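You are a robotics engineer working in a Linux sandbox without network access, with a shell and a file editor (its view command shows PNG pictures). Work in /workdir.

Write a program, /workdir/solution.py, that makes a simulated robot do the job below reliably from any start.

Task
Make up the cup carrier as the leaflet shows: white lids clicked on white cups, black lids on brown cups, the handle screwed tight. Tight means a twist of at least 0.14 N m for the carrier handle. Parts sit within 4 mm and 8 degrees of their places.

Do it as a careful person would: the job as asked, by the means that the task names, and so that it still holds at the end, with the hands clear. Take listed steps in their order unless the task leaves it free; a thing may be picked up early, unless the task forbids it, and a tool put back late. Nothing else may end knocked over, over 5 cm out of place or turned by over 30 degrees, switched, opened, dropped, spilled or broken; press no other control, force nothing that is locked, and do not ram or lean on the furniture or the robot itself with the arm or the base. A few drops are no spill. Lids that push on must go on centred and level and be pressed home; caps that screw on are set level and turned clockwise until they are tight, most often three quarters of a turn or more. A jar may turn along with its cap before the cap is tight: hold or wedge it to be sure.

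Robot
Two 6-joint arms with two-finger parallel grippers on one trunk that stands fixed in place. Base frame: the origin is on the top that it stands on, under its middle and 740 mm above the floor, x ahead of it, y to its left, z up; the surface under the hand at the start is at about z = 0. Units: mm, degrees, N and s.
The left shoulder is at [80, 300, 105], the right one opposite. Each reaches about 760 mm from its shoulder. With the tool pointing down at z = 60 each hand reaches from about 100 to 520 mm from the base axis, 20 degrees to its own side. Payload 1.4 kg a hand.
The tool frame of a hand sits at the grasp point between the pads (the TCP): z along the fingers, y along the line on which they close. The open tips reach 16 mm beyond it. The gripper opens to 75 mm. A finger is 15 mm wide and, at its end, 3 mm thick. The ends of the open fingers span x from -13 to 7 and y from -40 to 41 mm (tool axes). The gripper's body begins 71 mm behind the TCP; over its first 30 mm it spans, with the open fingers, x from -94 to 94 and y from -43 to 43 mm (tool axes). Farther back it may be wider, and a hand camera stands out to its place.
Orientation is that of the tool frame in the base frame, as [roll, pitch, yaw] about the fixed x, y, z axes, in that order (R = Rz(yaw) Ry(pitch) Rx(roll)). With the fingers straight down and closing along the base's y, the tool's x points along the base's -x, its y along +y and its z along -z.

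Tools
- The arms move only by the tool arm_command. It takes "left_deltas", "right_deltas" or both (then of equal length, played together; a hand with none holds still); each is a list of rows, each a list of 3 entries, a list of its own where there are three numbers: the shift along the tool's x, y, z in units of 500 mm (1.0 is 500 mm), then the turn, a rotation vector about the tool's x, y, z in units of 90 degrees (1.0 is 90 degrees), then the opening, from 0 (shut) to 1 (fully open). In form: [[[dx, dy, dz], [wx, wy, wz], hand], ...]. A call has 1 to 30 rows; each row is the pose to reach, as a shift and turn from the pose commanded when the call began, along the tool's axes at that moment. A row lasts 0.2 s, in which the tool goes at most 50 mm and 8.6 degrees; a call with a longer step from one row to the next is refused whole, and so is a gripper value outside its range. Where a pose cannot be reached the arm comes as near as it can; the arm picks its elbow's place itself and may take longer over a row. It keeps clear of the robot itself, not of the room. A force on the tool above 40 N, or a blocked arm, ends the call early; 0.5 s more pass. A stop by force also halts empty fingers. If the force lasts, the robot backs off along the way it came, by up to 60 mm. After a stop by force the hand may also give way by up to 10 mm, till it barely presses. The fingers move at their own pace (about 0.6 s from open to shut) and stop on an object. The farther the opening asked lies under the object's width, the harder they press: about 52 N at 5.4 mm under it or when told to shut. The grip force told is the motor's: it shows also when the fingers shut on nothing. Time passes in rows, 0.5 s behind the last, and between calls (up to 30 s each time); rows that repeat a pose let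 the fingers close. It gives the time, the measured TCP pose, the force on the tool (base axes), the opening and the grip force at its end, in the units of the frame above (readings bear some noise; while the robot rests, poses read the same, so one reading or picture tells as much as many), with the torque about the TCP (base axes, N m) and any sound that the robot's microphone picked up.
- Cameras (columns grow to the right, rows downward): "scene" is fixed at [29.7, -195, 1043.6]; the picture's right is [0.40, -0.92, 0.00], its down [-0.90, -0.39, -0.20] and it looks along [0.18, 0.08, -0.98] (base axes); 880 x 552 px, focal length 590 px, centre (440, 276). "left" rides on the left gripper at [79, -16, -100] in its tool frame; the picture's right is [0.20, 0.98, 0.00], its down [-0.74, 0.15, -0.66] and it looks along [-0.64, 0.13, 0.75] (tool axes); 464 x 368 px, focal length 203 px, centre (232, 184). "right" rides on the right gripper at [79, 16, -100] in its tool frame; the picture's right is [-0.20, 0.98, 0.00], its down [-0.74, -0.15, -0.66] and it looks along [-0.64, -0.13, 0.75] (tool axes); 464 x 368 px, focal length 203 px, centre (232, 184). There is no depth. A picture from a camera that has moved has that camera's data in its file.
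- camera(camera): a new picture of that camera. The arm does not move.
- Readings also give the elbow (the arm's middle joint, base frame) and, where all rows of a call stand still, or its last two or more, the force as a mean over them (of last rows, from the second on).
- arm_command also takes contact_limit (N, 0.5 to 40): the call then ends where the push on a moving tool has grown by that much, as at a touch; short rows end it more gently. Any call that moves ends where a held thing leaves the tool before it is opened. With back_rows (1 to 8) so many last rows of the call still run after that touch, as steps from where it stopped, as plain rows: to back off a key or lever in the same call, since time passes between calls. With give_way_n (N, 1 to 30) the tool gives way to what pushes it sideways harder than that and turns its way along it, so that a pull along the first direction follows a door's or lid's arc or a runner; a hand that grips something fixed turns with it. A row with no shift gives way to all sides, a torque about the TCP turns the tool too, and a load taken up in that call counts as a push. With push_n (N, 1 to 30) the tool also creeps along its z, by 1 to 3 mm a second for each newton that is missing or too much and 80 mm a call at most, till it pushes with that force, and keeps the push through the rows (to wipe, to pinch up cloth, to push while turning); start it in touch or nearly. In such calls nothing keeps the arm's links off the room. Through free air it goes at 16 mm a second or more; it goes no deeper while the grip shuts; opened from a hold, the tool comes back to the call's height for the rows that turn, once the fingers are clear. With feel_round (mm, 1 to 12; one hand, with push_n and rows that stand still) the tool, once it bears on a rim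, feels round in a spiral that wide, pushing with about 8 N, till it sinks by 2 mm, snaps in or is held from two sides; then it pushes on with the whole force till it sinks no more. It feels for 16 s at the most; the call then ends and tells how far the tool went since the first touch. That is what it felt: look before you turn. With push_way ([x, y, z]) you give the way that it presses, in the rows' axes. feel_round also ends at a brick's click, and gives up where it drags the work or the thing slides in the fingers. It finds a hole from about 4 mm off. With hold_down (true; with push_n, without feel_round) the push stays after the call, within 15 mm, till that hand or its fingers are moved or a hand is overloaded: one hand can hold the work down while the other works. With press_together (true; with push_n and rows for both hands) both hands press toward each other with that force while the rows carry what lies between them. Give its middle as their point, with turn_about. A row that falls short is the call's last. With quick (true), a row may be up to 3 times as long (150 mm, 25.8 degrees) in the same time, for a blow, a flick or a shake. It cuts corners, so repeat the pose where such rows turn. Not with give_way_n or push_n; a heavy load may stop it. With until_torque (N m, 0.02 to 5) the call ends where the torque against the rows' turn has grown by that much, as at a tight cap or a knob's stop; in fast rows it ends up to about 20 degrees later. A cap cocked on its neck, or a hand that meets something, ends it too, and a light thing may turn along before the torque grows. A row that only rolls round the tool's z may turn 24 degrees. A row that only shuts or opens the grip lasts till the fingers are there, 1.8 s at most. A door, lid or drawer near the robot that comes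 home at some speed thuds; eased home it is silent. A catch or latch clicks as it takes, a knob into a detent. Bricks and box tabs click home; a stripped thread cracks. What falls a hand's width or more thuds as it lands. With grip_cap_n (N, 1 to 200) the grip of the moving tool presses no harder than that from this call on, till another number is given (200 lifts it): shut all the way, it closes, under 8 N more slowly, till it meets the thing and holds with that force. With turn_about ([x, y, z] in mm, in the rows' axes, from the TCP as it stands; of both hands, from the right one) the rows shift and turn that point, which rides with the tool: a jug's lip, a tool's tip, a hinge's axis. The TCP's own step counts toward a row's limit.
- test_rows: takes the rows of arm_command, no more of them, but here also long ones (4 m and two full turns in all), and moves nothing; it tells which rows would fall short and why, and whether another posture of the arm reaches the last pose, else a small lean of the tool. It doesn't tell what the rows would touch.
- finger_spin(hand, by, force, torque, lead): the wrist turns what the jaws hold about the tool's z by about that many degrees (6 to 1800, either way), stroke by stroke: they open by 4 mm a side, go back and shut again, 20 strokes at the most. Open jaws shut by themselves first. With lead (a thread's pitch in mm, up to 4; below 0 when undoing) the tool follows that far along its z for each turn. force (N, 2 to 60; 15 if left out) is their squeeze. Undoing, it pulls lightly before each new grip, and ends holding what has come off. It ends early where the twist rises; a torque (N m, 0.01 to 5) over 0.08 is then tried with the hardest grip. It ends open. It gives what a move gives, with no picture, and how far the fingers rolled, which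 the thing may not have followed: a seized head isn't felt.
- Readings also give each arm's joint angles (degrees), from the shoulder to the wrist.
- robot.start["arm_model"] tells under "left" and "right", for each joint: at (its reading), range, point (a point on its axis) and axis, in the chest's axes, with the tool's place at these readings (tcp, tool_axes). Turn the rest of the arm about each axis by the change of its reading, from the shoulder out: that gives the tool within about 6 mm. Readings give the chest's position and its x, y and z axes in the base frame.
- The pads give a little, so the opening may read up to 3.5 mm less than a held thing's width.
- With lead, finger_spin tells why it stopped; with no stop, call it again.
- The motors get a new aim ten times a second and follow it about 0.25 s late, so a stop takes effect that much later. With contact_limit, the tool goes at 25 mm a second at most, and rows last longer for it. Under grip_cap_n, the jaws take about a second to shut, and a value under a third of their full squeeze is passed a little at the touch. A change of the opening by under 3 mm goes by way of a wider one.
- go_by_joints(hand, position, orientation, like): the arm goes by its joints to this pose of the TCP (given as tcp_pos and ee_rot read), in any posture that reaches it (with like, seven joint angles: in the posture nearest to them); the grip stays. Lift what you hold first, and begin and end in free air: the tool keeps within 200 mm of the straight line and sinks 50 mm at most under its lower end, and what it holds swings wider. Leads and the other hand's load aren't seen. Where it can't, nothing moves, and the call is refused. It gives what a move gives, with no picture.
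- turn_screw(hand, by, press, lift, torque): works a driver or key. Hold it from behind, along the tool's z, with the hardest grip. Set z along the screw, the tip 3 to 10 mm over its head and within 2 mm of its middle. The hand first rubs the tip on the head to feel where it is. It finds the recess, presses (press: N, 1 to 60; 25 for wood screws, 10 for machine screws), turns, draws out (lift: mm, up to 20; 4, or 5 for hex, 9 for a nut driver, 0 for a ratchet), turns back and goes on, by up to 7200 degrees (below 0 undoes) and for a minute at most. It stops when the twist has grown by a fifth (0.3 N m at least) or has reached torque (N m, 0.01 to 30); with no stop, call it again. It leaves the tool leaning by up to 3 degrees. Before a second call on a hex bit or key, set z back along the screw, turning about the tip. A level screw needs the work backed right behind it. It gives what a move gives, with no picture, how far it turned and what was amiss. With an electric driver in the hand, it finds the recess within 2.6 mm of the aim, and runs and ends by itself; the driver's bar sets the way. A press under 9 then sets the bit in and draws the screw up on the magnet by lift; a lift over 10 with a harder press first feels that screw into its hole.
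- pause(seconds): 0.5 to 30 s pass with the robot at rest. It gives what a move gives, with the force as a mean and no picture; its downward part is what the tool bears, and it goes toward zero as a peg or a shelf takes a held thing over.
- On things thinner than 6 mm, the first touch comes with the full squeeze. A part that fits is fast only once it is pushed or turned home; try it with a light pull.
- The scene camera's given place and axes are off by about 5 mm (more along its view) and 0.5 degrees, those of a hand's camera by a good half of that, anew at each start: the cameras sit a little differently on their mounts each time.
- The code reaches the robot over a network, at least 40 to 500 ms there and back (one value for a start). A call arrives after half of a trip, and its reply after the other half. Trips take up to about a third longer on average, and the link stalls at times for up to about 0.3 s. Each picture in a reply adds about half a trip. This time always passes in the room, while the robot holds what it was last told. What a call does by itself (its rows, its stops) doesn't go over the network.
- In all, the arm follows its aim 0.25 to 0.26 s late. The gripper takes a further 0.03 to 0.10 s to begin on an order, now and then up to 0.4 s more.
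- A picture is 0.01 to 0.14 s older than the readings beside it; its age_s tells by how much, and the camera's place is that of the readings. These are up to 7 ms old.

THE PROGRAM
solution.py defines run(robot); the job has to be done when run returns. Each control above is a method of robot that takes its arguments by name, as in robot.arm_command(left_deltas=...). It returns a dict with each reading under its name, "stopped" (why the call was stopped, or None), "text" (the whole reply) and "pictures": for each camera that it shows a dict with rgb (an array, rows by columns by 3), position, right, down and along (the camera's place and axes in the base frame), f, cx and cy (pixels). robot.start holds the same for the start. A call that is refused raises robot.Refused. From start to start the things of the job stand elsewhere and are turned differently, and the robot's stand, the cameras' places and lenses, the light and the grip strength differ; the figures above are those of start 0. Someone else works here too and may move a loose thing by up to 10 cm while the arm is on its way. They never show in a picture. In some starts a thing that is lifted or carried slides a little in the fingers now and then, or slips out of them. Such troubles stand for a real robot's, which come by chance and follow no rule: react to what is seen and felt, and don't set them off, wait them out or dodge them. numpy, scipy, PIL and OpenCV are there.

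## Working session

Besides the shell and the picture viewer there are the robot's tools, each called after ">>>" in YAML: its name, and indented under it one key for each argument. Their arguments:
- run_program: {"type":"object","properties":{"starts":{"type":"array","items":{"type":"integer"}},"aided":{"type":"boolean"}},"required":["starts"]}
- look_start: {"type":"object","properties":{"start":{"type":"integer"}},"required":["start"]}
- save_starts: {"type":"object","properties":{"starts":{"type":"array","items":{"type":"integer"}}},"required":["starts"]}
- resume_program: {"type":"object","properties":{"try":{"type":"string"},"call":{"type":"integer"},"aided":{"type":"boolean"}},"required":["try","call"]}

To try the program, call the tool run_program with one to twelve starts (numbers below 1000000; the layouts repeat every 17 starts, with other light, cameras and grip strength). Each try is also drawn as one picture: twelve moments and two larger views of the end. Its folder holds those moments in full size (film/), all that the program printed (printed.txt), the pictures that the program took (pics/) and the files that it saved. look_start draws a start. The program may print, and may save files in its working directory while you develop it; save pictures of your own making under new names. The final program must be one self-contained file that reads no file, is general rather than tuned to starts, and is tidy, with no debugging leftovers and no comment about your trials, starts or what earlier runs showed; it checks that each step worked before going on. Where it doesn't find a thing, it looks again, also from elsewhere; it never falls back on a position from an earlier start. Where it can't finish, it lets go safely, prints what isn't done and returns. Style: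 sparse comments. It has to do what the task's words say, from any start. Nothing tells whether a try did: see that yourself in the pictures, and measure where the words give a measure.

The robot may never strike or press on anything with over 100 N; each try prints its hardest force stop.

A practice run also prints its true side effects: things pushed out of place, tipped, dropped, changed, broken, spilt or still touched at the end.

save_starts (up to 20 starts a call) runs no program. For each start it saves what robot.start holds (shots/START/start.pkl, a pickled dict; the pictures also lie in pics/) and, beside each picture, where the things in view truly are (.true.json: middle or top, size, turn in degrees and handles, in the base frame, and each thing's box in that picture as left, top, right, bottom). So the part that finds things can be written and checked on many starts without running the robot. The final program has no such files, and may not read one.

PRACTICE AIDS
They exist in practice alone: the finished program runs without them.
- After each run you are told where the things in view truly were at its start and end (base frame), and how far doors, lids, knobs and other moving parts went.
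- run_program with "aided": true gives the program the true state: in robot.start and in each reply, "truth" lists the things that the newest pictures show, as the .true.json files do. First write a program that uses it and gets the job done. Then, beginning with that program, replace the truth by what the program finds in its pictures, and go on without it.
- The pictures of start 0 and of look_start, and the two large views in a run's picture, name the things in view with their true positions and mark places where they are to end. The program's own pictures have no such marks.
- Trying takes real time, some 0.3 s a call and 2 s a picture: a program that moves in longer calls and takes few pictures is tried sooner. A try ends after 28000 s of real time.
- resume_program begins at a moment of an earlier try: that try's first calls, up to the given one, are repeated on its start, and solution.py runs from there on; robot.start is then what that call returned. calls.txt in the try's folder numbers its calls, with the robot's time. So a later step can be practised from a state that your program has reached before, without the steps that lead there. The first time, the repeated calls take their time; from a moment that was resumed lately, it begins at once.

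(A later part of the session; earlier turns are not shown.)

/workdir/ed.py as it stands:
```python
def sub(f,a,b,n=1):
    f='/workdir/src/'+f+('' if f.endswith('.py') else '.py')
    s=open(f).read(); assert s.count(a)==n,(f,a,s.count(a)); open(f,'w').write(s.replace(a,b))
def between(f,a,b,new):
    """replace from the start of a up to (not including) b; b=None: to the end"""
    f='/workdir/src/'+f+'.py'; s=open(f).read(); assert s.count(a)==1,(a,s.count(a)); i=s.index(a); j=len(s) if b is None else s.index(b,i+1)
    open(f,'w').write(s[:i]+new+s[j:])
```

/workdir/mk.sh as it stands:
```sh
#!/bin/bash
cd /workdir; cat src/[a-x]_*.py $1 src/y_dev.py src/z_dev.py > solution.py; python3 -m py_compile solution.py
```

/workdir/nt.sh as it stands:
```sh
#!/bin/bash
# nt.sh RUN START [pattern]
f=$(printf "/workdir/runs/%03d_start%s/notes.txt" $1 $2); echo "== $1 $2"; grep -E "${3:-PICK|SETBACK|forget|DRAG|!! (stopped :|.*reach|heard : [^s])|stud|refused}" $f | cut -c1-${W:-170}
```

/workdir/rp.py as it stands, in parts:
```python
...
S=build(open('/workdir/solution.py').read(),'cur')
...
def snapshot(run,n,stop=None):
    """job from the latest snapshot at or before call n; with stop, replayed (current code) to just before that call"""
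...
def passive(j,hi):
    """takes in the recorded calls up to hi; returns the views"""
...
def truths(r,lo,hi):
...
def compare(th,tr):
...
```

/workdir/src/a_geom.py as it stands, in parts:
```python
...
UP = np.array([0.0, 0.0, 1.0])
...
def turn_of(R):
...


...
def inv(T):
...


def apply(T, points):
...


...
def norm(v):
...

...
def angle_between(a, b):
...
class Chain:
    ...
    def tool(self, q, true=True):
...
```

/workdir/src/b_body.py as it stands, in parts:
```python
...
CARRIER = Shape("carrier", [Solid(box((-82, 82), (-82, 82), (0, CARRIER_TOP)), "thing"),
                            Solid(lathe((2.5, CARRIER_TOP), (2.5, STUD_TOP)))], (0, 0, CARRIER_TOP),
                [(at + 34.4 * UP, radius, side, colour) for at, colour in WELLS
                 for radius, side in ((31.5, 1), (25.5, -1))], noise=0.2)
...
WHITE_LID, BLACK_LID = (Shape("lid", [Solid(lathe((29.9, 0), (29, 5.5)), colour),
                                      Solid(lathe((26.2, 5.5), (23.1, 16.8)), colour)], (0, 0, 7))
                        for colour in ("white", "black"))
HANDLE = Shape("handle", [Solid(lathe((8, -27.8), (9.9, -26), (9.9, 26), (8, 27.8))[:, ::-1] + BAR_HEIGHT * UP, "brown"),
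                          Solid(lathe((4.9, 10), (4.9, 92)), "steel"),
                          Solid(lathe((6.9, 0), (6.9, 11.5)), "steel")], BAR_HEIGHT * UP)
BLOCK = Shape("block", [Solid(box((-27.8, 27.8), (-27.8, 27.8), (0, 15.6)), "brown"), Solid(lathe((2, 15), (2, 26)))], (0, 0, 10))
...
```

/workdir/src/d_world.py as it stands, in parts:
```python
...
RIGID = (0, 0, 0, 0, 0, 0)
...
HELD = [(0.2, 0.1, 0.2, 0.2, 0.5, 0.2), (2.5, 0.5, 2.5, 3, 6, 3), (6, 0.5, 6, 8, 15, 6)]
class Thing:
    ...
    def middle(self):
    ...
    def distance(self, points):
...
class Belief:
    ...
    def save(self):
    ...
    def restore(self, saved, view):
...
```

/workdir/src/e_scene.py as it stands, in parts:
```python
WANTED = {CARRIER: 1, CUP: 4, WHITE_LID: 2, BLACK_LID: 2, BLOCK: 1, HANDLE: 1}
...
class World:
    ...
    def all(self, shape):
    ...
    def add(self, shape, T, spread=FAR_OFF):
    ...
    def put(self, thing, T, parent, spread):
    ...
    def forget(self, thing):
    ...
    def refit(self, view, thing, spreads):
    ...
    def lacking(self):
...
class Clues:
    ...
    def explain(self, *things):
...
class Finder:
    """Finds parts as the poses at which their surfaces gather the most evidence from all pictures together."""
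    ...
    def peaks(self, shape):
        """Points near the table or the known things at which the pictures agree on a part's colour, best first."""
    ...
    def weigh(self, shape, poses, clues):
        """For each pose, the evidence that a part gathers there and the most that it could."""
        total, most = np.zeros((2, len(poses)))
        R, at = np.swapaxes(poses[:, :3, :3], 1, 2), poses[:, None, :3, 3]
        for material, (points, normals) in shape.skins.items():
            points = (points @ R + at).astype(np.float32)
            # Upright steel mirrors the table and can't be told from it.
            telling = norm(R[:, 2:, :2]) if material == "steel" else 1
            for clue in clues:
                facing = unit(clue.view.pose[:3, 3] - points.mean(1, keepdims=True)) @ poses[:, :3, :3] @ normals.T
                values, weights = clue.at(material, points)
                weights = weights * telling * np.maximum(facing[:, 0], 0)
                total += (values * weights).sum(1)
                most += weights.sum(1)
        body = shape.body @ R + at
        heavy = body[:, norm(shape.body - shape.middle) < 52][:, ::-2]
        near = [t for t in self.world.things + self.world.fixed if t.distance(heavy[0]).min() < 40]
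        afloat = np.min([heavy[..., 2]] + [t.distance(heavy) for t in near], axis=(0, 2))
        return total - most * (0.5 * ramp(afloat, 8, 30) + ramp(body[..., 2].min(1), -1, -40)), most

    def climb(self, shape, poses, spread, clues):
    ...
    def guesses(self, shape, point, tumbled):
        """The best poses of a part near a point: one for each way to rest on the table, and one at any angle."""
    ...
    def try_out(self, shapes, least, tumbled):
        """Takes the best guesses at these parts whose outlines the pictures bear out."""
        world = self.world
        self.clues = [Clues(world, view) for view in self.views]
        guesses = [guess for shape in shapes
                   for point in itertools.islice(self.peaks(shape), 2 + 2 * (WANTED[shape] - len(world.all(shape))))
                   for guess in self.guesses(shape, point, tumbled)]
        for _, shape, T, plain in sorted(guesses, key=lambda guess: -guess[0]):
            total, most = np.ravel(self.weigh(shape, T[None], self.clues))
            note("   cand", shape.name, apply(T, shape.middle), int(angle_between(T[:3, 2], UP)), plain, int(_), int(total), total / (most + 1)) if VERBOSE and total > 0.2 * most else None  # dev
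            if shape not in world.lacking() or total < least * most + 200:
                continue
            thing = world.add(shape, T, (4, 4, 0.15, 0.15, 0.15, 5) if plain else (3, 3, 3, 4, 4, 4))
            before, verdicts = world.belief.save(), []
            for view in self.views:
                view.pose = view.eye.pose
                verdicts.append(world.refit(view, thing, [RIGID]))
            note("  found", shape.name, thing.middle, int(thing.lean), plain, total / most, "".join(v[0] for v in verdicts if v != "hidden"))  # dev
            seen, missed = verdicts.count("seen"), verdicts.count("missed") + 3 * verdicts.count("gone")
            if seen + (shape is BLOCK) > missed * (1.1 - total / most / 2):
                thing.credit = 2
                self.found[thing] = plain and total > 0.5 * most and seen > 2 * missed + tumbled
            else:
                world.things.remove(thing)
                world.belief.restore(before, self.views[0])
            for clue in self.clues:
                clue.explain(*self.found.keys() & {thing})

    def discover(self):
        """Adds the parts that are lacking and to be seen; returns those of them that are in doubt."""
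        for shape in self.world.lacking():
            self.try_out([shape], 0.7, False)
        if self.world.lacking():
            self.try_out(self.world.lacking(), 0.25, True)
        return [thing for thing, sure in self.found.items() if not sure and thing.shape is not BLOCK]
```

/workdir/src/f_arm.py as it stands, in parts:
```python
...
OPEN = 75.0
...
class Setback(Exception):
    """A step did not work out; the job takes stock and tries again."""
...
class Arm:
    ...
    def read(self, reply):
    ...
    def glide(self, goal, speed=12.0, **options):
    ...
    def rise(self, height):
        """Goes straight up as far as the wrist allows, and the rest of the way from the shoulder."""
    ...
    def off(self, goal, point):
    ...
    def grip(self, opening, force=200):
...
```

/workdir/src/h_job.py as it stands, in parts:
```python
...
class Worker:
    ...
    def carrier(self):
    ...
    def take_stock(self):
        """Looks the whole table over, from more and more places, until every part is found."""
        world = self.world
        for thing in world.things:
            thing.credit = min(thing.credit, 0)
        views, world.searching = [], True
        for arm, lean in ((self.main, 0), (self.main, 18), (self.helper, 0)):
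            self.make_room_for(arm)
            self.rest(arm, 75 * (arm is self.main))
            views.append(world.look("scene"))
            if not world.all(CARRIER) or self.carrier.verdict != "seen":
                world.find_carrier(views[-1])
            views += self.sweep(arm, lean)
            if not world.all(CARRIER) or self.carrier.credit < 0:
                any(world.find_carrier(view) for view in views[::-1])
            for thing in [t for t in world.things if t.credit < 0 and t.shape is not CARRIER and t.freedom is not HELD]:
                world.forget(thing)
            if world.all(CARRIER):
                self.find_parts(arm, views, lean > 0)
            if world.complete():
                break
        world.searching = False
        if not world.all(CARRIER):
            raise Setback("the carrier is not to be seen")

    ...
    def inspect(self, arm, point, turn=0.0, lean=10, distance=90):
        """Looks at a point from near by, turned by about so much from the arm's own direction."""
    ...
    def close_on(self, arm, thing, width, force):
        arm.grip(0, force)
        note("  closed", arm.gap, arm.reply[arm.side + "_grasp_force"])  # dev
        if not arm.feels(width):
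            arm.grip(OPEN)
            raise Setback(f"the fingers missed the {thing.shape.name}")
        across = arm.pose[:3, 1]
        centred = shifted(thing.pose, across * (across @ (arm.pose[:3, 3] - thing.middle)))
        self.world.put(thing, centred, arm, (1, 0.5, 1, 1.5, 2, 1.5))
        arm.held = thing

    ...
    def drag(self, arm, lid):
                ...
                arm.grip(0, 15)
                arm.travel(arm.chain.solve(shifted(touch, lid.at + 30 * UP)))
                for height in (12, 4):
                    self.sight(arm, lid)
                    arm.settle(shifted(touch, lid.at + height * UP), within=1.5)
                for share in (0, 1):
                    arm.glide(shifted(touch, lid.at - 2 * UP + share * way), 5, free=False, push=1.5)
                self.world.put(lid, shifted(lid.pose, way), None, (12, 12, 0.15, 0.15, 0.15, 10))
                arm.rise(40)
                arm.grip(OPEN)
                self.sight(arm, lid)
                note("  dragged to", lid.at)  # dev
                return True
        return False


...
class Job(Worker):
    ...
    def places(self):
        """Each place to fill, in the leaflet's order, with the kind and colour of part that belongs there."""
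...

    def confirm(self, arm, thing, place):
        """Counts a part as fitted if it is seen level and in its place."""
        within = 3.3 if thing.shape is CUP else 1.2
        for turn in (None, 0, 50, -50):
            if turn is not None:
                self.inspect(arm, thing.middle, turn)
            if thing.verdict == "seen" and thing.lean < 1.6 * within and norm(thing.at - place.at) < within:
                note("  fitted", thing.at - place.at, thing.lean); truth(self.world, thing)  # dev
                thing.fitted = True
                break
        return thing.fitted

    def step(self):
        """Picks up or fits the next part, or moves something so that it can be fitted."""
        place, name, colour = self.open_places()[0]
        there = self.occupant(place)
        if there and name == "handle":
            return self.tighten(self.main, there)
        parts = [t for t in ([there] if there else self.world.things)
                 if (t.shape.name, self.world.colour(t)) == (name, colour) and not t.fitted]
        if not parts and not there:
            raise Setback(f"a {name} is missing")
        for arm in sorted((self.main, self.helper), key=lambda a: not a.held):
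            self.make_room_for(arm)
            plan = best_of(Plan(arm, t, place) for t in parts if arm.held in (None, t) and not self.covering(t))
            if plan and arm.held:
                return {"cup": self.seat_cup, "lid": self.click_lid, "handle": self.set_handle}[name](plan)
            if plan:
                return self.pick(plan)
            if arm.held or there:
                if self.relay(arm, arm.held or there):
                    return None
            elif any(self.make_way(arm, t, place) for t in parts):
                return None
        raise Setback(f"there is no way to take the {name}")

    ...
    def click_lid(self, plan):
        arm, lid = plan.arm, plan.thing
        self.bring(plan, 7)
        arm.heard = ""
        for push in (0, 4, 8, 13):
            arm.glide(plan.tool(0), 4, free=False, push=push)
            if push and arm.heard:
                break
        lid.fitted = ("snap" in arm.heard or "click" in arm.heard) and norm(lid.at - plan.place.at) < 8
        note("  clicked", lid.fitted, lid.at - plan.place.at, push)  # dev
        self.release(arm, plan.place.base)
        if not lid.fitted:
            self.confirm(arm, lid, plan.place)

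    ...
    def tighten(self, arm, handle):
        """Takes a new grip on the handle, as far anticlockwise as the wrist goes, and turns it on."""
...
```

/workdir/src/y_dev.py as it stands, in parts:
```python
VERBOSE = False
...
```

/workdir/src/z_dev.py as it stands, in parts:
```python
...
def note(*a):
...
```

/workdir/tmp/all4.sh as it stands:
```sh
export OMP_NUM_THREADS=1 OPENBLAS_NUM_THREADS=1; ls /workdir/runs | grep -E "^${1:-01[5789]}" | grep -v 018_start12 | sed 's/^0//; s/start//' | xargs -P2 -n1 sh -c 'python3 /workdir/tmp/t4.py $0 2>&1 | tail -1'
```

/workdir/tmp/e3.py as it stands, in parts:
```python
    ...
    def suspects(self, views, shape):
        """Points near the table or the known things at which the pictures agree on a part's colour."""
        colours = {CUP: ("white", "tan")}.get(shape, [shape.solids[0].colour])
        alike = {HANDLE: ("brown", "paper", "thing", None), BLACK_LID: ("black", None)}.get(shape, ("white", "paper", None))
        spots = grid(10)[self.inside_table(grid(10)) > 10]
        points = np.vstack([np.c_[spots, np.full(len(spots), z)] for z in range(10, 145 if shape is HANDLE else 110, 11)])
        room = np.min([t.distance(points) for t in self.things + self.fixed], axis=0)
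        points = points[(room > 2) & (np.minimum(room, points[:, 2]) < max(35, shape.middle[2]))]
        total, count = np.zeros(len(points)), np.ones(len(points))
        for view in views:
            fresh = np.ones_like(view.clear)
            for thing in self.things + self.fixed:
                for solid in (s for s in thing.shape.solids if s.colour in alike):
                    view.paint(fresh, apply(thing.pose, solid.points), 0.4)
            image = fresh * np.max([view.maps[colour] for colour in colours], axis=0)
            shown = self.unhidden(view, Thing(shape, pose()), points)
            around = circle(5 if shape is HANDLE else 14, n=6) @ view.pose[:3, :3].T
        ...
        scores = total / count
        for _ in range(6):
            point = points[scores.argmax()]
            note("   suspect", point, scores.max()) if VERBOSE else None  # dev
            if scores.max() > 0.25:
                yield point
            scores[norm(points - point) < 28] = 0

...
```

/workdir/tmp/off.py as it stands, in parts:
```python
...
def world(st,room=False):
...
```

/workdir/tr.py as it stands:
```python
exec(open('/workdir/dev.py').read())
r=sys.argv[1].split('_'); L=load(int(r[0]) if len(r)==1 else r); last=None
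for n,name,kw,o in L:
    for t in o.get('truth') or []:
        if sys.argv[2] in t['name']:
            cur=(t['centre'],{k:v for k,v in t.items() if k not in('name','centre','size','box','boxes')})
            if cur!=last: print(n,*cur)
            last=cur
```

```bash
cd /workdir; sed -n '/def lacking/,$p' old/src_019/e_scene.py
```

```text
    def lacking(self):
        return [shape for shape, count in WANTED.items() if len(self.all(shape)) < count]

    def complete(self):
        return set(self.lacking()) <= {BLOCK}

    def overall(self, views, thing, play):
        scores, weights = np.array([self.support(view, thing, play) for view in views]).T
        return (scores @ weights + 0.5) / (weights.sum() + 1) - 0.08 * (thing.lean > 45)

    def guesses(self, view, uv, colours):
        """For each way of resting, the thing that best explains a patch."""
        best = {}
        for shape, lean, roll, yaws in (guess for colour in colours for guess in GUESSES[colour]):
            tries = []
            for yaw in yaws:
                T, at = resting(shape, lean, yaw, roll), uv
                for play in (16, 5):
                    middle = apply(T, shape.middle)
                    T = shifted(T, view.on_plane(at, middle[2]) - middle)
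                    points, normals, kinds = view.outline(shape, T)
                    if len(points) < 12 or view.pose[2, 3] < middle[2] + 30:
                        break
                    shift, score = view.match(view.project(apply(T, points)), normals, kinds,
                                              min(16, play * view.f / norm(T[:3, 3] - view.pose[:3, 3])))
                    at = at + shift
                    if score < 0.35:
                        break
                else:
                    middle = apply(T, shape.middle)
                    tries.append((score, shifted(T, view.on_plane(at, middle[2]) - middle)))
            things = [Thing(shape, T) for _, T in sorted(tries, key=lambda t: -t[0])[:6 if shape is HANDLE else 1]]
            things = [t for t in things if self.has_room(t)]
            if things:
                best[shape, lean, roll] = max(things, key=lambda t: self.support(view, t, 2)[0])
        return list(best.values())

    def has_room(self, thing):
        return self.inside_table(thing.middle[:2]) > 10 and all(
            other.distance(thing.middle) > (8 if thing.shape is HANDLE or other.shape is HANDLE else 15)
            for other in self.things + self.fixed if other.shape is not WALL)
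```

```bash
cd /workdir; python3 - <<'E'
from ed import *
sub('e_scene','''        afloat = np.min([heavy[..., 2]] + [t.distance(heavy) for t in near], axis=(0, 2))
''','''        afloat = np.min([heavy[..., 2]] + [t.distance(heavy) for t in near], axis=(0, 2))
        afloat[(poses[:, 2, 2] > 0.98) & (shape is HANDLE)] = 0
''')
E
./mk.sh; time bash tmp/all4.sh
```

```text
(15, 1) t 16 lack [] [] [' 0 True 1.01 ss']
(15, 11) t 26 lack [] [('handle', False, [5.0, 0.0]), ('cup', False, [5.0, 0.0])] [' 90 False 0.68 ssss']
(15, 2) t 17 lack [] [('cup', False, [14.0, 0.0])] [' 0 True 0.98 sssss']
(15, 3) t 14 lack [] [] [' 0 True 0.93 ssss']
(15, 7) t 11 lack [] [] [' 0 True 0.9 sss']
(15, 6) t 17 lack [] [] [' 87 True 0.66 sssss']
(17, 13) t 15 lack [] [('handle', False, [2.0, 0.0])] [' 0 True 1.02 s']
(17, 11) t 24 lack [] [('handle', False, [5.0, -2.0]), ('cup', False, [5.0, 0.0])] [' 88 False 0.67 ssss']
(17, 4) t 18 lack [] [] [' 0 True 0.89 ssss']
(17, 5) t 15 lack [] [('cup', False, [281.0, 0.0])] [' 0 True 0.84 ssss']
(17, 6) t 15 lack [] [] [' 87 True 0.66 sssss']
(17, 7) t 11 lack [] [] [' 0 True 0.91 sss']
(18, 10) t 17 lack [] [] [' 0 True 0.75 sssss']
(18, 11) t 24 lack [] [('handle', False, [6.0, -1.0]), ('cup', False, [5.0, 0.0])] [' 88 False 0.69 ssss']
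(18, 13) t 15 lack [] [('handle', False, [2.0, 0.0])] [' 0 True 1.03 s']
(18, 14) t 15 lack [] [] [' 0 True 0.88 sss']
(18, 15) t 15 lack [] [] [' 0 True 0.93 ssss']
(18, 16) t 18 lack [] [] [' 0 True 0.76 sss']
(18, 3) t 17 lack [] [] [' 0 True 0.92 ssss']
(18, 4) t 18 lack [] [] [' 0 True 0.89 ssss']
(18, 6) t 17 lack [] [] [' 87 True 0.66 sssss']
(18, 8) t 11 lack [] [] [' 0 True 0.95 sssss']
(18, 9) t 12 lack [] [] [' 0 True 0.94 sssss']
(19, 12) t 16 lack [] [] [' 0 True 0.9 ssss']
(19, 11) t 25 lack [] [('handle', False, [9.0, -5.0]), ('cup', False, [5.0, 0.0])] [' 85 False 0.85 ssss']
(19, 23) t 18 lack [] [] [' 87 True 0.7 sssss']
(19, 28) t 21 lack [] [('handle', False, [4.0, 0.0])] [' 90 False 0.74 sssss']
(19, 6) t 17 lack [] [] [' 87 True 0.67 sssss']
real	5m0.702s
user	8m41.808s
sys	0m53.703s
```

```bash
cd /workdir; python3 tmp/t4.py 17_5 1 | cut -c1-200; python3 tr.py 17_5 "cup" | head -30; grep -E "found|forget|SETBACK" runs/017_start5/notes.txt | head -20
```

```text
[0]   found cup [ 217.9 -114.    32. ] 0 True 1.0 sssss
[0]   found cup [305.2 -61.7  32. ] 0 True 0.95 sssss
[0]   found cup [ 447.9 -172.2   32. ] 0 True 0.91 sss
[0]   found cup [ 604.1 -421.1   32. ] 0 True 0.78 sm
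[0]   found lid [ 596.  -250.6    7.1] 0 True 1.0 sssss
[0]   found lid [ 521.9 -355.8    6.9] 0 True 1.02 sss
[0]   found handle [ 597.  -314.7   99.9] 0 True 0.84 ssss
[0]   found lid [ 414.9 -410.     7. ] 0 True 0.72 ssss
[0]   found lid [ 634.2 -520.9    7. ] 0 True 0.75 sss
[0]   found block [ 613.2 -414.6   10. ] 0 True 0.71 ss
(17, 5) t 16 lack [] [('cup', False, [281.0, 0.0])] 
0 [299.0, -285.0, 24.0] {'yaw': 55.0, 'tilt': 0, 'foot_top_z': [0.0, 48.0]}
0 [313.0, -71.0, 29.0] {'yaw': 162.0, 'tilt': 0, 'foot_top_z': [0.0, 57.0]}
0 [305.0, 171.0, 29.0] {'yaw': -104.0, 'tilt': 0, 'foot_top_z': [0.0, 57.0]}
0 [456.0, -182.0, 29.0] {'yaw': -97.0, 'tilt': 0, 'foot_top_z': [0.0, 57.0]}
0 [225.0, -123.0, 29.0] {'yaw': 24.0, 'tilt': 0, 'foot_top_z': [0.0, 57.0]}
1 [299.0, -285.0, 24.0] {'yaw': 55.0, 'tilt': 0, 'foot_top_z': [0.0, 48.0]}
1 [313.0, -71.0, 29.0] {'yaw': 162.0, 'tilt': 0, 'foot_top_z': [0.0, 57.0]}
1 [305.0, 171.0, 29.0] {'yaw': -104.0, 'tilt': 0, 'foot_top_z': [0.0, 57.0]}
1 [456.0, -182.0, 29.0] {'yaw': -97.0, 'tilt': 0, 'foot_top_z': [0.0, 57.0]}
1 [225.0, -123.0, 29.0] {'yaw': 24.0, 'tilt': 0, 'foot_top_z': [0.0, 57.0]}
2 [299.0, -285.0, 24.0] {'yaw': 55.0, 'tilt': 0, 'foot_top_z': [0.0, 48.0]}
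2 [313.0, -71.0, 29.0] {'yaw': 162.0, 'tilt': 0, 'foot_top_z': [0.0, 57.0]}
2 [305.0, 171.0, 29.0] {'yaw': -104.0, 'tilt': 0, 'foot_top_z': [0.0, 57.0]}
2 [456.0, -182.0, 29.0] {'yaw': -97.0, 'tilt': 0, 'foot_top_z': [0.0, 57.0]}
2 [225.0, -123.0, 29.0] {'yaw': 24.0, 'tilt': 0, 'foot_top_z': [0.0, 57.0]}
3 [299.0, -285.0, 24.0] {'yaw': 55.0, 'tilt': 0, 'foot_top_z': [0.0, 48.0]}
3 [313.0, -71.0, 29.0] {'yaw': 162.0, 'tilt': 0, 'foot_top_z': [0.0, 57.0]}
3 [305.0, 171.0, 29.0] {'yaw': -104.0, 'tilt': 0, 'foot_top_z': [0.0, 57.0]}
3 [456.0, -182.0, 29.0] {'yaw': -97.0, 'tilt': 0, 'foot_top_z': [0.0, 57.0]}
3 [225.0, -123.0, 29.0] {'yaw': 24.0, 'tilt': 0, 'foot_top_z': [0.0, 57.0]}
4 [299.0, -285.0, 24.0] {'yaw': 55.0, 'tilt': 0, 'foot_top_z': [0.0, 48.0]}
4 [313.0, -71.0, 29.0] {'yaw': 162.0, 'tilt': 0, 'foot_top_z': [0.0, 57.0]}
4 [305.0, 171.0, 29.0] {'yaw': -104.0, 'tilt': 0, 'foot_top_z': [0.0, 57.0]}
4 [456.0, -182.0, 29.0] {'yaw': -97.0, 'tilt': 0, 'foot_top_z': [0.0, 57.0]}
4 [225.0, -123.0, 29.0] {'yaw': 24.0, 'tilt': 0, 'foot_top_z': [0.0, 57.0]}
5 [299.0, -285.0, 24.0] {'yaw': 55.0, 'tilt': 0, 'foot_top_z': [0.0, 48.0]}
5 [313.0, -71.0, 29.0] {'yaw': 162.0, 'tilt': 0, 'foot_top_z': [0.0, 57.0]}
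5 [305.0, 171.0, 29.0] {'yaw': -104.0, 'tilt': 0, 'foot_top_z': [0.0, 57.0]}
5 [456.0, -182.0, 29.0] {'yaw': -97.0, 'tilt': 0, 'foot_top_z': [0.0, 57.0]}
5 [225.0, -123.0, 29.0] {'yaw': 24.0, 'tilt': 0, 'foot_top_z': [0.0, 57.0]}
[22]   found [('lid', 0, 0.91), ('lid', 180, 0.78)] [ 522.2 -360.3    7. ]
[22]   found [('lid', 0, 0.92), ('lid', 180, 0.72)] [ 594.4 -256.2    7. ]
[22]   found [('cup', 0, 0.83), ('cup', 180, 0.47)] [ 446.4 -174.5   32. ]
[22]   found [('lid', 0, 0.91), ('lid', 180, 0.71)] [ 634.  -523.5    7. ]
[22]   found [('lid', 0, 0.94), ('lid', 180, 0.77)] [ 413.4 -413.9    7. ]
[22]   found [('cup', 0, 0.93), ('cup', 180, 0.47)] [ 216.3 -114.9   32. ]
[22]   found [('cup', 0, 0.92), ('cup', 180, 0.4)] [303.4 -60.3  32. ]
[22]   found [('cup', 0, 0.86), ('cup', 82, 0.53)] [293.8 181.7  32. ]
[22]   found [('handle', 0, 0.87), ('handle', 88, 0.13)] [ 596.1 -320.1  100. ]
[22]   found [('block', 0, 0.72), ('handle', 0, 0.52)] [ 612.9 -419.2   10. ]Traceback (most recent call last):
  File "/workdir/tr.py", line 7, in <module>
    if cur!=last: print(n,*cur)
                  ~~~~~^^^^^^^^
BrokenPipeError: [Errno 32] Broken pipe
```

```bash
cd /workdir; python3 tmp/t4.py 17_5 2 | cut -c1-200
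```

```text
[0]    cand cup [ 219.5 -111.4   32. ] 0 True 11503 11503 1.0
[0]   found cup [ 217.9 -114.    32. ] 0 True 1.0 sssss
[0]    cand cup [307.3 -59.5  32. ] 0 True 10221 10078 0.95
[0]   found cup [305.2 -61.7  32. ] 0 True 0.95 sssss
[0]    cand cup [ 449.5 -171.6   32. ] 0 True 4576 4580 0.91
[0]   found cup [ 447.9 -172.2   32. ] 0 True 0.91 sss
[0]    cand cup [ 514.  -362.2   32. ] 0 True 2576 2471 0.47
[0]    cand cup [ 602.4 -417.    32. ] 0 True 2372 2263 0.74
[0]    cand cup [ 602.7 -415.7   32. ] 0 True 2321 2330 0.78
[0]   found cup [ 604.1 -421.1   32. ] 0 True 0.78 sm
[0]    cand cup [297.  183.5  32. ] 0 True 1790 1645 0.85
[0]    cand lid [ 595.6 -250.7    7. ] 0 True 4764 4764 1.0
[0]   found lid [ 596.  -250.6    7.1] 0 True 1.0 sssss
[0]    cand lid [ 522.9 -356.     7. ] 0 True 4552 4534 1.02
[0]   found lid [ 521.9 -355.8    6.9] 0 True 1.02 sss
[0]    cand lid [290.7 217.9   7. ] 0 True 586 595 0.37
[0]    cand lid [ 415.1 -409.9    7. ] 0 True 4249 4249 0.72
[0]    cand lid [ 415.6 -410.6    7. ] 0 True 4192 4192 0.71
[0]    cand lid [ 633.7 -521.1    7. ] 0 True 2377 2377 0.73
[0]    cand lid [ 633.3 -521.7    7. ] 0 True 2363 2363 0.73
[0]    cand block [ 616. -413.   10.] 0 True 856 893 0.72
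[0]    cand block [ 615.1 -412.7   10. ] 0 True 795 795 0.77
[0]    cand block [ 614.4 -413.3   10. ] 0 True 747 784 0.76
[0]    cand handle [ 596.2 -313.9  100. ] 0 True 1388 1388 0.84
[0]   found handle [ 597.  -314.7   99.9] 0 True 0.84 ssss
[0]    cand handle [ 609.4 -413.6  100. ] 0 True 156 153 0.3
[0]    cand lid [ 415.  -410.2    7. ] 0 True 4273 4273 0.72
[0]   found lid [ 414.9 -410.     7. ] 0 True 0.72 ssss
[0]    cand lid [ 634.8 -520.6    7. ] 0 True 2403 2406 0.75
[0]   found lid [ 634.2 -520.9    7. ] 0 True 0.75 sss
[0]    cand block [ 617.2 -413.    10. ] 0 True 847 873 0.71
[0]   found block [ 613.2 -414.6   10. ] 0 True 0.71 ss
(17, 5) t 15 lack [] [('cup', False, [281.0, 0.0])] 
```

```bash
cd /workdir; python3 - <<'E'
from ed import *
sub('f_arm','''        for _ in range(6):
            if norm(self.off(goal, point)) < within and norm(turn_of(inv(goal) @ self.pose)) < 1.2:
                return
            self.glide(goal)
''','''        sag = self.sag
        for attempt in range(6):
            miss = norm(self.off(goal, point))
            note("   settle", attempt, miss) if attempt > 1 and miss > 1.5 else None  # dev
            if miss < within and norm(turn_of(inv(goal) @ self.pose)) < 1.2:
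                return
            if miss > 4 and attempt > 1:
                self.sag = sag
                raise Setback(f"something is in the {self.side} hand's way")
            self.glide(goal)
''')
sub('h_job','''            arm.glide(plan.tool(0), 4, free=False, push=push)
            if push and arm.heard:
                break
''','''            if arm.glide(plan.tool(0), 4, free=False, push=push) or (push and arm.heard):
                break
''')
sub('h_job','''            arm.grip(OPEN)
            raise Setback(f"the fingers missed''','''            arm.grip(OPEN)
            if thing.parent is None:
                self.world.forget(thing)
            raise Setback(f"the fingers missed''')
sub('h_job','''            for thing in [t for t in world.things if t.credit < 0 and t.shape is not CARRIER and t.freedom is not HELD]:
                world.forget(thing)
''','''            for thing in [t for t in world.things if t.shape is not CARRIER and t.freedom is not HELD]:
                if thing.credit < (thing.parent is None and thing.shape is not BLOCK):
                    world.forget(thing)
''')
sub('h_job','''            return self.tighten(self.main, there)
''','''            return self.tighten(self.main, there)
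        there = self.stray() or there
''')
sub('h_job','''    def confirm(self, arm, thing, place):''','''    def stray(self):
        """The topmost loose thing that lies on the carrier."""
        return max((t for t in self.world.things if t.parent is None and t.shape not in (CARRIER, BLOCK)
                    and self.carrier.distance(np.r_[t.middle[:2], 10]) < 0), key=lambda t: t.middle[2], default=None)

    def adopt(self):
        """Looks closely at loose parts that are found sitting in their places."""
        for k in range(len(self.places())):
            place, name, colour = self.places()[k]
            for thing in self.parts(name, colour):
                if place.base and thing.parent is None and thing.lean < 10 and norm(thing.at - place.at) < 9:
                    self.world.put(thing, thing.pose, place.base, (2, 2, 4, 2, 2, 2))
                    for turn in (-50, 50, 0):
                        self.inspect(self.main, thing.middle, turn)
                    if name != "handle":
                        self.confirm(self.main, thing, place)

    def parts(self, name, colour):
        return [t for t in self.world.things if (t.shape.name, self.world.colour(t)) == (name, colour) and not t.fitted]

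    def confirm(self, arm, thing, place):''')
sub('h_job','''        parts = [t for t in ([there] if there else self.world.things)
                 if (t.shape.name, self.world.colour(t)) == (name, colour) and not t.fitted]
''','''        parts = [t for t in self.parts(name, colour) if there in (None, t)]
''')
sub('h_job','''                    arm.rise(40)
        self.take_stock()
''','''                    arm.rise(40)
        self.take_stock()
        self.adopt()
''')
E
./mk.sh; cat tmp/t5.py; ./nt.sh 19 11 | head -50
```

```text
exec(open('/workdir/rp.py').read())
ims=[];ms=[];out=[]
for run in ((18,14),(18,9),(19,12)):
    j,views=initial(run); S._OUT=io.StringIO(); f=Finder(j.world,views)
    for s in (CUP,WHITE_LID,BLACK_LID): f.try_out([s],.7,False)
    tr=truths(j.world.robot,0,j.world.robot.n); g=lambda n:next(t for t in tr if t['name']==n)
    c=np.array(g('carrier handle')['centre'])+(j.carrier.at-g('cup carrier')['centre'])*[1,1,0]
    ims=[];ms=[]
    for v in views:
        v.pose=v.eye.pose; u=v.project(c)
        if v.shows(u[None])[0] and apply(inv(v.pose),c)[2]>0:
            k=3; im=cv2.resize(v.rgb.astype(np.uint8),None,fx=k,fy=k); x,y=(u*k).astype(int); cr=lambda im:np.pad(im,((120,120),(120,120),(0,0)))[y:y+240,x:x+240]
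            L=np.log(v.rgb[...,1]+6); r=np.abs(L-ndimage.median_filter(L,13))
            ims.append(cr(im)); m=np.dstack([v.maps['thing'],ramp(r,.02,.1),0*L])*255; ms.append(cr(cv2.resize(m.astype(np.uint8),None,fx=k,fy=k)))
    z=[np.zeros((240,240,3),np.uint8)]*4
    out+=(ims+z)[:3]+(ms+z)[:3]
sheet(out,6)
== 19 11
[27] PICK right cup white [185.1 -79.1   0. ] 0.03 w 54.0 lean 10.03 -5.2
[68] PICK right cup white [ 150.9 -186.9    0.1] 0.04 w 54.0 lean 10.04 -7.37
[97] PICK right cup tan [266.5  73.5  -0.1] 0.04 w 54.0 lean 25.01 -7.43
[128] PICK right cup tan [ 430. -120.    0.] 0.07 w 54.0 lean 20.07 -7.68
[159] PICK right lid white [ 432.  -461.4   -0. ] 0.25 w 60 lean 15.22 -7.57
[189] PICK right lid white [ 553.5 -246.9    0.1] 0.21 w 60 lean 25.18 -8.79
[217] PICK right lid black [ 492.3 -309.7   -0.1] 0.04 w 60 lean 9.96 -8.15
[233]   !! stopped : stopped in row 6 (right hand): the held thing left the tool; the commanded pose is now the measured one
[233] SETBACK the right arm stopped: stopped in row 6 (right hand): the held thing left the tool; the commanded pose is now the measured one []
[236]   forget lid [ 324.6 -159.    96.2]
[286] PICK right handle brown [ 424.  -407.7   21.8] 89.9 w 10 lean 15.0 -36.67
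[316] SETBACK a handle is not where it was [('handle', 'missed', 1)]
[333] PICK right lid black [ 426.5 -343.5   -0.1] 0.11 w 60 lean 9.89 -8.15
[362]   !! stopped : stopped in row 8 (right hand): the held thing left the tool; the commanded pose is now the measured one
[369] SETBACK a lid is not where it was [('lid', 'missed', 1), ('lid', 'missed', -1)]
[386]   forget lid [ 374.2 -133.1   16.8]
[387] PICK right lid black [ 314.3 -190.4   45.2] 4.06 w 60 lean 28.58 -14.01
[404] SETBACK the fingers missed the lid []
[422] PICK right lid black [ 322.  -184.5   41.9] 6.44 w 60 lean 16.44 -15.63
[434] SETBACK the fingers missed the lid []
[453] PICK right lid black [ 330.7 -182.5   39.5] 10.69 w 60 lean 4.31 -17.06
[456] SETBACK a lid is not where it was [('lid', 'missed', 1)]
[474] PICK right lid black [ 330.7 -182.5   39.6] 10.68 w 60 lean 4.32 -17.12
[485] SETBACK the fingers missed the lid [('lid', 'missed', 0)]
[503] PICK right lid black [ 331.3 -182.4   39.8] 10.75 w 60 lean 4.25 -17.39
[515] SETBACK the fingers missed the lid []
[533] PICK right lid black [ 338.9 -179.1   35.7] 12.6 w 60 lean 12.4 -26.19
[547] SETBACK the fingers missed the lid []
[565] PICK right lid black [ 337.8 -179.9   35.6] 15.01 w 60 lean 9.99 -26.4
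[578] SETBACK the fingers missed the lid []
[596] PICK right lid black [ 340.2 -178.4   35.4] 14.69 w 60 lean 10.31 -27.75
[610] SETBACK the fingers missed the lid []
[630] SETBACK there is no way to take the lid []
[647] SETBACK there is no way to take the lid []
```

```bash
cd /workdir; cat > tmp/t6.py <<'E'
exec(open('/workdir/rp.py').read())
import time
run=tuple(map(int,sys.argv[1].split('_'))); lo,hi=int(sys.argv[2]),int(sys.argv[3])
j=snapshot(run,lo); w=j.world
for a in w.arms.values():
    if a.held: w.forget(a.held); a.held=None
for t in list(w.things):
    if t.shape is BLACK_LID and len(sys.argv)>4: w.forget(t)
views=passive(j,hi); print(len(views),[s.name for s in w.lacking()])
S.VERBOSE=True; n0=S.note; S.note=lambda *a:None if 'fit' in a[0] else n0(*a)
t=time.time(); f=Finder(w,views); got=f.discover(); tr=truths(w.robot,lo+3,hi)
print('t',time.time()-t,[(th.shape.name,bool(s),np.round(compare(th,tr)).tolist()) for th,s in f.found.items()])
print([(t['name'],t['centre'],t['tilt']) for t in tr if 'lid' in t['name']])
E
python3 tmp/t6.py 19_11 233 253 & python3 tmp/t6.py 19_11 369 386 1; wait
```

```text
[0]   forget lid [ 319.7 -191.4   46.8]
[0]   forget lid [ 374.2 -133.1   16.8]
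[0]   forget lid [ 324.5 -159.6   96.3]
6 ['lid']
[0]    cand lid [ 383.1 -117.7    7. ] 0 True 678 678 0.74
[0]    cand lid [ 383.1 -117.2    7. ] 0 True 672 672 0.71
[0]    cand lid [ 371.2 -117.6    7. ] 0 True 383 383 0.74
8 ['lid']
[0]    cand lid [357.7 -77.5   7. ] 0 True 4870 4870 0.93
[0]   found lid [356.1 -75.5   7. ] 0 True 0.93 mssm
[0]    cand lid [391.  -98.2   7. ] 0 True 4004 2899 0.76
[0]   found lid [ 393.6 -103.4    7. ] 0 True 0.76 smm
[0]    cand lid [ 331.5 -143.3   62.2] 6 False 2760 3247 0.97
[0]   found lid [ 330.4 -142.7   64.4] 10 False 0.97 ss
t 9.199973821640015 [('lid', False, [5.0, -2.0])]
[('sip lid', [382.0, -219.0, 67.0], 0), ('sip lid', [420.0, -345.0, 9.0], 0), ('sip lid', [265.0, -220.0, 67.0], 0), ('sip lid', [327.0, -145.0, 69.0], 12)]
[0]    cand lid [ 395.9 -101.7    7. ] 0 True 3290 3290 0.81
[0]   found lid [ 395.9 -101.7    7. ] 0 True 0.81 mmm
[0]    cand lid [ 397.3 -102.7    7. ] 0 True 3215 3268 0.79
[0]   found lid [ 397.3 -102.7    7. ] 0 True 0.79 mmm
[0]    cand lid [ 387.5 -105.     9.8] 180 True 3029 3222 0.72
[0]   found lid [ 384.5 -109.2    9.8] 179 True 0.73 msm
[0]    cand lid [ 387.8 -105.2    9.8] 180 True 2939 3183 0.72
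[0]   found lid [ 384.8 -109.     9.8] 179 True 0.72 msm
[0]    cand lid [ 387.8 -109.    16.5] 157 False 2876 3383 0.82
[0]   found lid [ 388.1 -109.7   18.5] 152 False 0.82 sss
[0]    cand lid [ 296.3 -243.1   36.9] 80 False 186 217 0.29
[0]    cand lid [ 303.6 -254.2   27. ] 98 False 182 213 0.26
t 11.383730173110962 [('lid', False, [12.0, -180.0]), ('lid', False, [7.0, 0.0])]
[('sip lid', [381.0, -243.0, 67.0], 0), ('sip lid', [346.0, -82.0, 9.0], 180), ('sip lid', [264.0, -249.0, 67.0], 0), ('sip lid', [381.0, -111.0, 18.0], 152)]
```

```bash
cd /workdir; python3 - <<'E'
from ed import *
sub('e_scene','''            if seen + (shape is BLOCK) > missed * (1.1 - total / most / 2):
''','''            if seen + (shape is BLOCK) > missed * (1.1 - total / most / 2 if tumbled else 9):
''')
E
./mk.sh; python3 tmp/t6.py 19_11 369 386 1 & python3 tmp/t4.py 17_5 1 | tail -5;  wait
```

```text
[0]   forget lid [ 319.7 -191.4   46.8]
[0]   forget lid [ 374.2 -133.1   16.8]
8 ['lid']
[0]    cand lid [357.7 -77.5   7. ] 0 True 4870 4870 0.93
[0]   found lid [356.1 -75.5   7. ] 0 True 0.93 mssm
[0]    cand lid [362.1 -78.1   7. ] 0 True 4526 4526 0.92
[0]   found lid [357.5 -75.6   7. ] 0 True 0.92 mssm
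[0]    cand lid [360.8 -76.9   7. ] 0 True 4491 4491 0.91
[0]   found lid [356.8 -75.3   7. ] 0 True 0.91 mssm
[0]    cand lid [391.  -98.2   7. ] 0 True 4004 4004 0.9
[0]   found lid [391.  -98.2   7. ] 0 True 0.9 mmm
[0]    cand lid [357.6 -77.7   7. ] 0 True 4860 4860 0.93
[0]   found lid [356.1 -75.7   7. ] 0 True 0.93 mssm
[0]    cand lid [359.7 -89.4   9.8] 180 True 3980 981 0.2
[0]    cand lid [ 384.2 -103.1    9.8] 180 True 3752 3039 0.69
[0]   found lid [ 384.  -109.1    9.8] 179 True 0.69 msm
[0]    cand lid [ 369.6 -103.6   21. ] 166 False 3515 2631 0.55
[0]   found lid [ 369.6 -103.6   21. ] 166 False 0.55 mmm
[0]    cand lid [ 372.8 -105.4   19. ] 171 False 3492 2820 0.57
[0]   found lid [ 372.8 -105.4   19. ] 171 False 0.57 mmm
[0]    cand lid [ 322.1 -121.9   62.5] 68 False 3310 1641 0.34
[0]   found lid [ 320.1 -123.9   59.2] 69 False 0.34 smm
[0]    cand lid [ 368.4 -116.5    9.8] 180 True 1826 1036 0.23
[0]    cand lid [ 385.8 -237.6   29.4] 154 False 754 867 0.39
[0]   found lid [ 385.8 -237.6   29.4] 154 False 0.39 
[0]    cand lid [ 371.  -232.1   30.6] 59 False 599 682 0.31
t 11.249610185623169 [('lid', False, [12.0, -180.0])]
[('sip lid', [381.0, -243.0, 67.0], 0), ('sip lid', [346.0, -82.0, 9.0], 180), ('sip lid', [264.0, -249.0, 67.0], 0), ('sip lid', [381.0, -111.0, 18.0], 152)]
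[0]   found block [ 612.4 -417.6   10. ] 0 True 1.08 ss
[0]   found handle [ 597.2 -316.7   99.9] 0 True 0.89 ssss
[0]   found lid [ 414.8 -411.6    7. ] 0 True 0.72 ssss
[0]   found lid [ 633.7 -523.2    7. ] 0 True 0.74 sss
(17, 5) t 16 lack [] [] 
```

```bash
cd /workdir; python3 - <<'E'
from ed import *
between('e_scene','''        guesses = [guess for shape in shapes''','''    def discover''','''        queue = [(*guess, False) for shape in shapes
                 for point in itertools.islice(self.peaks(shape), 2 + 2 * (WANTED[shape] - len(world.all(shape))))
                 for guess in self.guesses(shape, point, tumbled)]
        while queue:
            queue.sort(key=lambda guess: guess[0])
            _, shape, T, plain, put_off = queue.pop()
            total, most = np.ravel(self.weigh(shape, T[None], self.clues))
            note("   cand", shape.name, apply(T, shape.middle), int(angle_between(T[:3, 2], UP)), plain, int(_), int(total), total / (most + 1)) if VERBOSE and total > 0.2 * most else None  # dev
            if shape not in world.lacking() or total < least * most + 200:
                continue
            thing = world.add(shape, T, (4, 4, 0.15, 0.15, 0.15, 5) if plain else (3, 3, 3, 4, 4, 4))
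            before, verdicts = world.belief.save(), []
            for view in self.views:
                view.pose = view.eye.pose
                verdicts.append(world.refit(view, thing, [RIGID]))
            note("  found", shape.name, thing.middle, int(thing.lean), plain, total / most, "".join(v[0] for v in verdicts if v != "hidden"))  # dev
            seen, missed = verdicts.count("seen"), verdicts.count("missed") + 3 * verdicts.count("gone")
            likely = seen + (shape is BLOCK) > missed * (1.1 - total / most / 2)
            if likely and (put_off or not missed):
                thing.credit = 2
                self.found[thing] = plain and total > 0.5 * most and seen > 2 * missed + tumbled
                for clue in self.clues:
                    clue.explain(thing)
                continue
            world.things.remove(thing)
            world.belief.restore(before, self.views[0])
            for view in self.views:
                view.pose = view.eye.pose
            if likely and tumbled:
                queue.append((total * seen / (seen + missed), shape, T, plain, True))

''')
sub('e_scene','self.try_out([shape], 0.7, False)','self.try_out([shape], 0.62, False)')
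E
./mk.sh; python3 tmp/t6.py 19_11 369 386 1 & python3 tmp/t4.py 17_5 1 | tail -5;  wait
```

```text
[0]   forget lid [ 319.7 -191.4   46.8]
[0]   forget lid [ 374.2 -133.1   16.8]
8 ['lid']
[0]    cand lid [357.7 -77.5   7. ] 0 True 4870 4870 0.93
[0]   found lid [356.1 -75.5   7. ] 0 True 0.93 mssm
[0]    cand lid [362.1 -78.1   7. ] 0 True 4526 4526 0.92
[0]   found lid [357.5 -75.6   7. ] 0 True 0.92 mssm
[0]    cand lid [360.8 -76.9   7. ] 0 True 4491 4491 0.91
[0]   found lid [356.8 -75.3   7. ] 0 True 0.91 mssm
[0]    cand lid [391.  -98.2   7. ] 0 True 4004 4004 0.9
[0]   found lid [391.  -98.2   7. ] 0 True 0.9 mmm
[0]    cand lid [357.6 -77.7   7. ] 0 True 4860 4860 0.93
[0]   found lid [356.1 -75.7   7. ] 0 True 0.93 mssm
[0]    cand lid [358.9 -75.9   7. ] 0 True 4773 4773 0.92
[0]   found lid [356.5 -75.5   7. ] 0 True 0.92 mssm
[0]    cand lid [353.7 -82.6   9.8] 180 True 4558 4849 0.97
[0]   found lid [351.  -80.9   9.8] 179 True 0.97 ssss
[0]    cand lid [ 384.2 -103.1    9.8] 180 True 3752 2870 0.66
[0]   found lid [ 383.9 -109.4    9.8] 179 True 0.66 msm
[0]    cand lid [ 369.6 -103.6   21. ] 166 False 3515 2475 0.53
[0]   found lid [ 369.6 -103.6   21. ] 166 False 0.53 mmm
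[0]    cand lid [ 372.8 -105.4   19. ] 171 False 3492 2665 0.55
[0]   found lid [ 372.8 -105.4   19. ] 171 False 0.55 mmm
[0]    cand lid [ 322.1 -121.9   62.5] 68 False 3310 1509 0.31
[0]   found lid [ 319.8 -124.4   58.9] 71 False 0.31 smm
[0]    cand lid [ 368.4 -116.5    9.8] 180 True 1826 908 0.21
[0]    cand lid [ 385.8 -237.6   29.4] 154 False 754 853 0.39
[0]   found lid [ 385.8 -237.6   29.4] 154 False 0.39 
[0]    cand lid [ 371.  -232.1   30.6] 59 False 599 681 0.31
t 12.43279767036438 [('lid', True, [5.0, -0.0])]
[('sip lid', [381.0, -243.0, 67.0], 0), ('sip lid', [346.0, -82.0, 9.0], 180), ('sip lid', [264.0, -249.0, 67.0], 0), ('sip lid', [381.0, -111.0, 18.0], 152)]
[0]   found lid [ 414.4 -411.4    7. ] 0 True 0.71 sssss
[0]   found lid [ 633.  -523.3    7. ] 0 True 0.74 sss
[0]   found block [ 612.5 -417.3   10. ] 0 True 1.07 ss
[0]   found handle [ 597.2 -316.7   99.9] 0 True 0.83 ssss
(17, 5) t 17 lack [] [] 
```

```bash
cd /workdir; python3 - <<'E'
from ed import *
sub('e_scene','''        if self.world.lacking():
            self.try_out(self.world.lacking(), 0.25, True)
''','''        count = -1
        while self.world.lacking() and len(self.found) > count:
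            count = len(self.found)
            self.try_out(self.world.lacking(), 0.25, True)
''')
E
./mk.sh; python3 tmp/t6.py 19_11 369 386 1 | tail -5; cp -r src old/src_020
```

```text
[0]   found lid [ 387.2 -110.4   19.6] 152 False 0.8 sss
[0]    cand lid [ 304.  -242.1   30.5] 77 False 197 234 0.26
[0]    cand lid [ 304.7 -244.4   25.8] 109 False 163 186 0.26
t 14.848898887634277 [('lid', True, [5.0, -0.0]), ('lid', False, [6.0, 0.0])]
[('sip lid', [381.0, -243.0, 67.0], 0), ('sip lid', [346.0, -82.0, 9.0], 180), ('sip lid', [264.0, -249.0, 67.0], 0), ('sip lid', [381.0, -111.0, 18.0], 152)]
```

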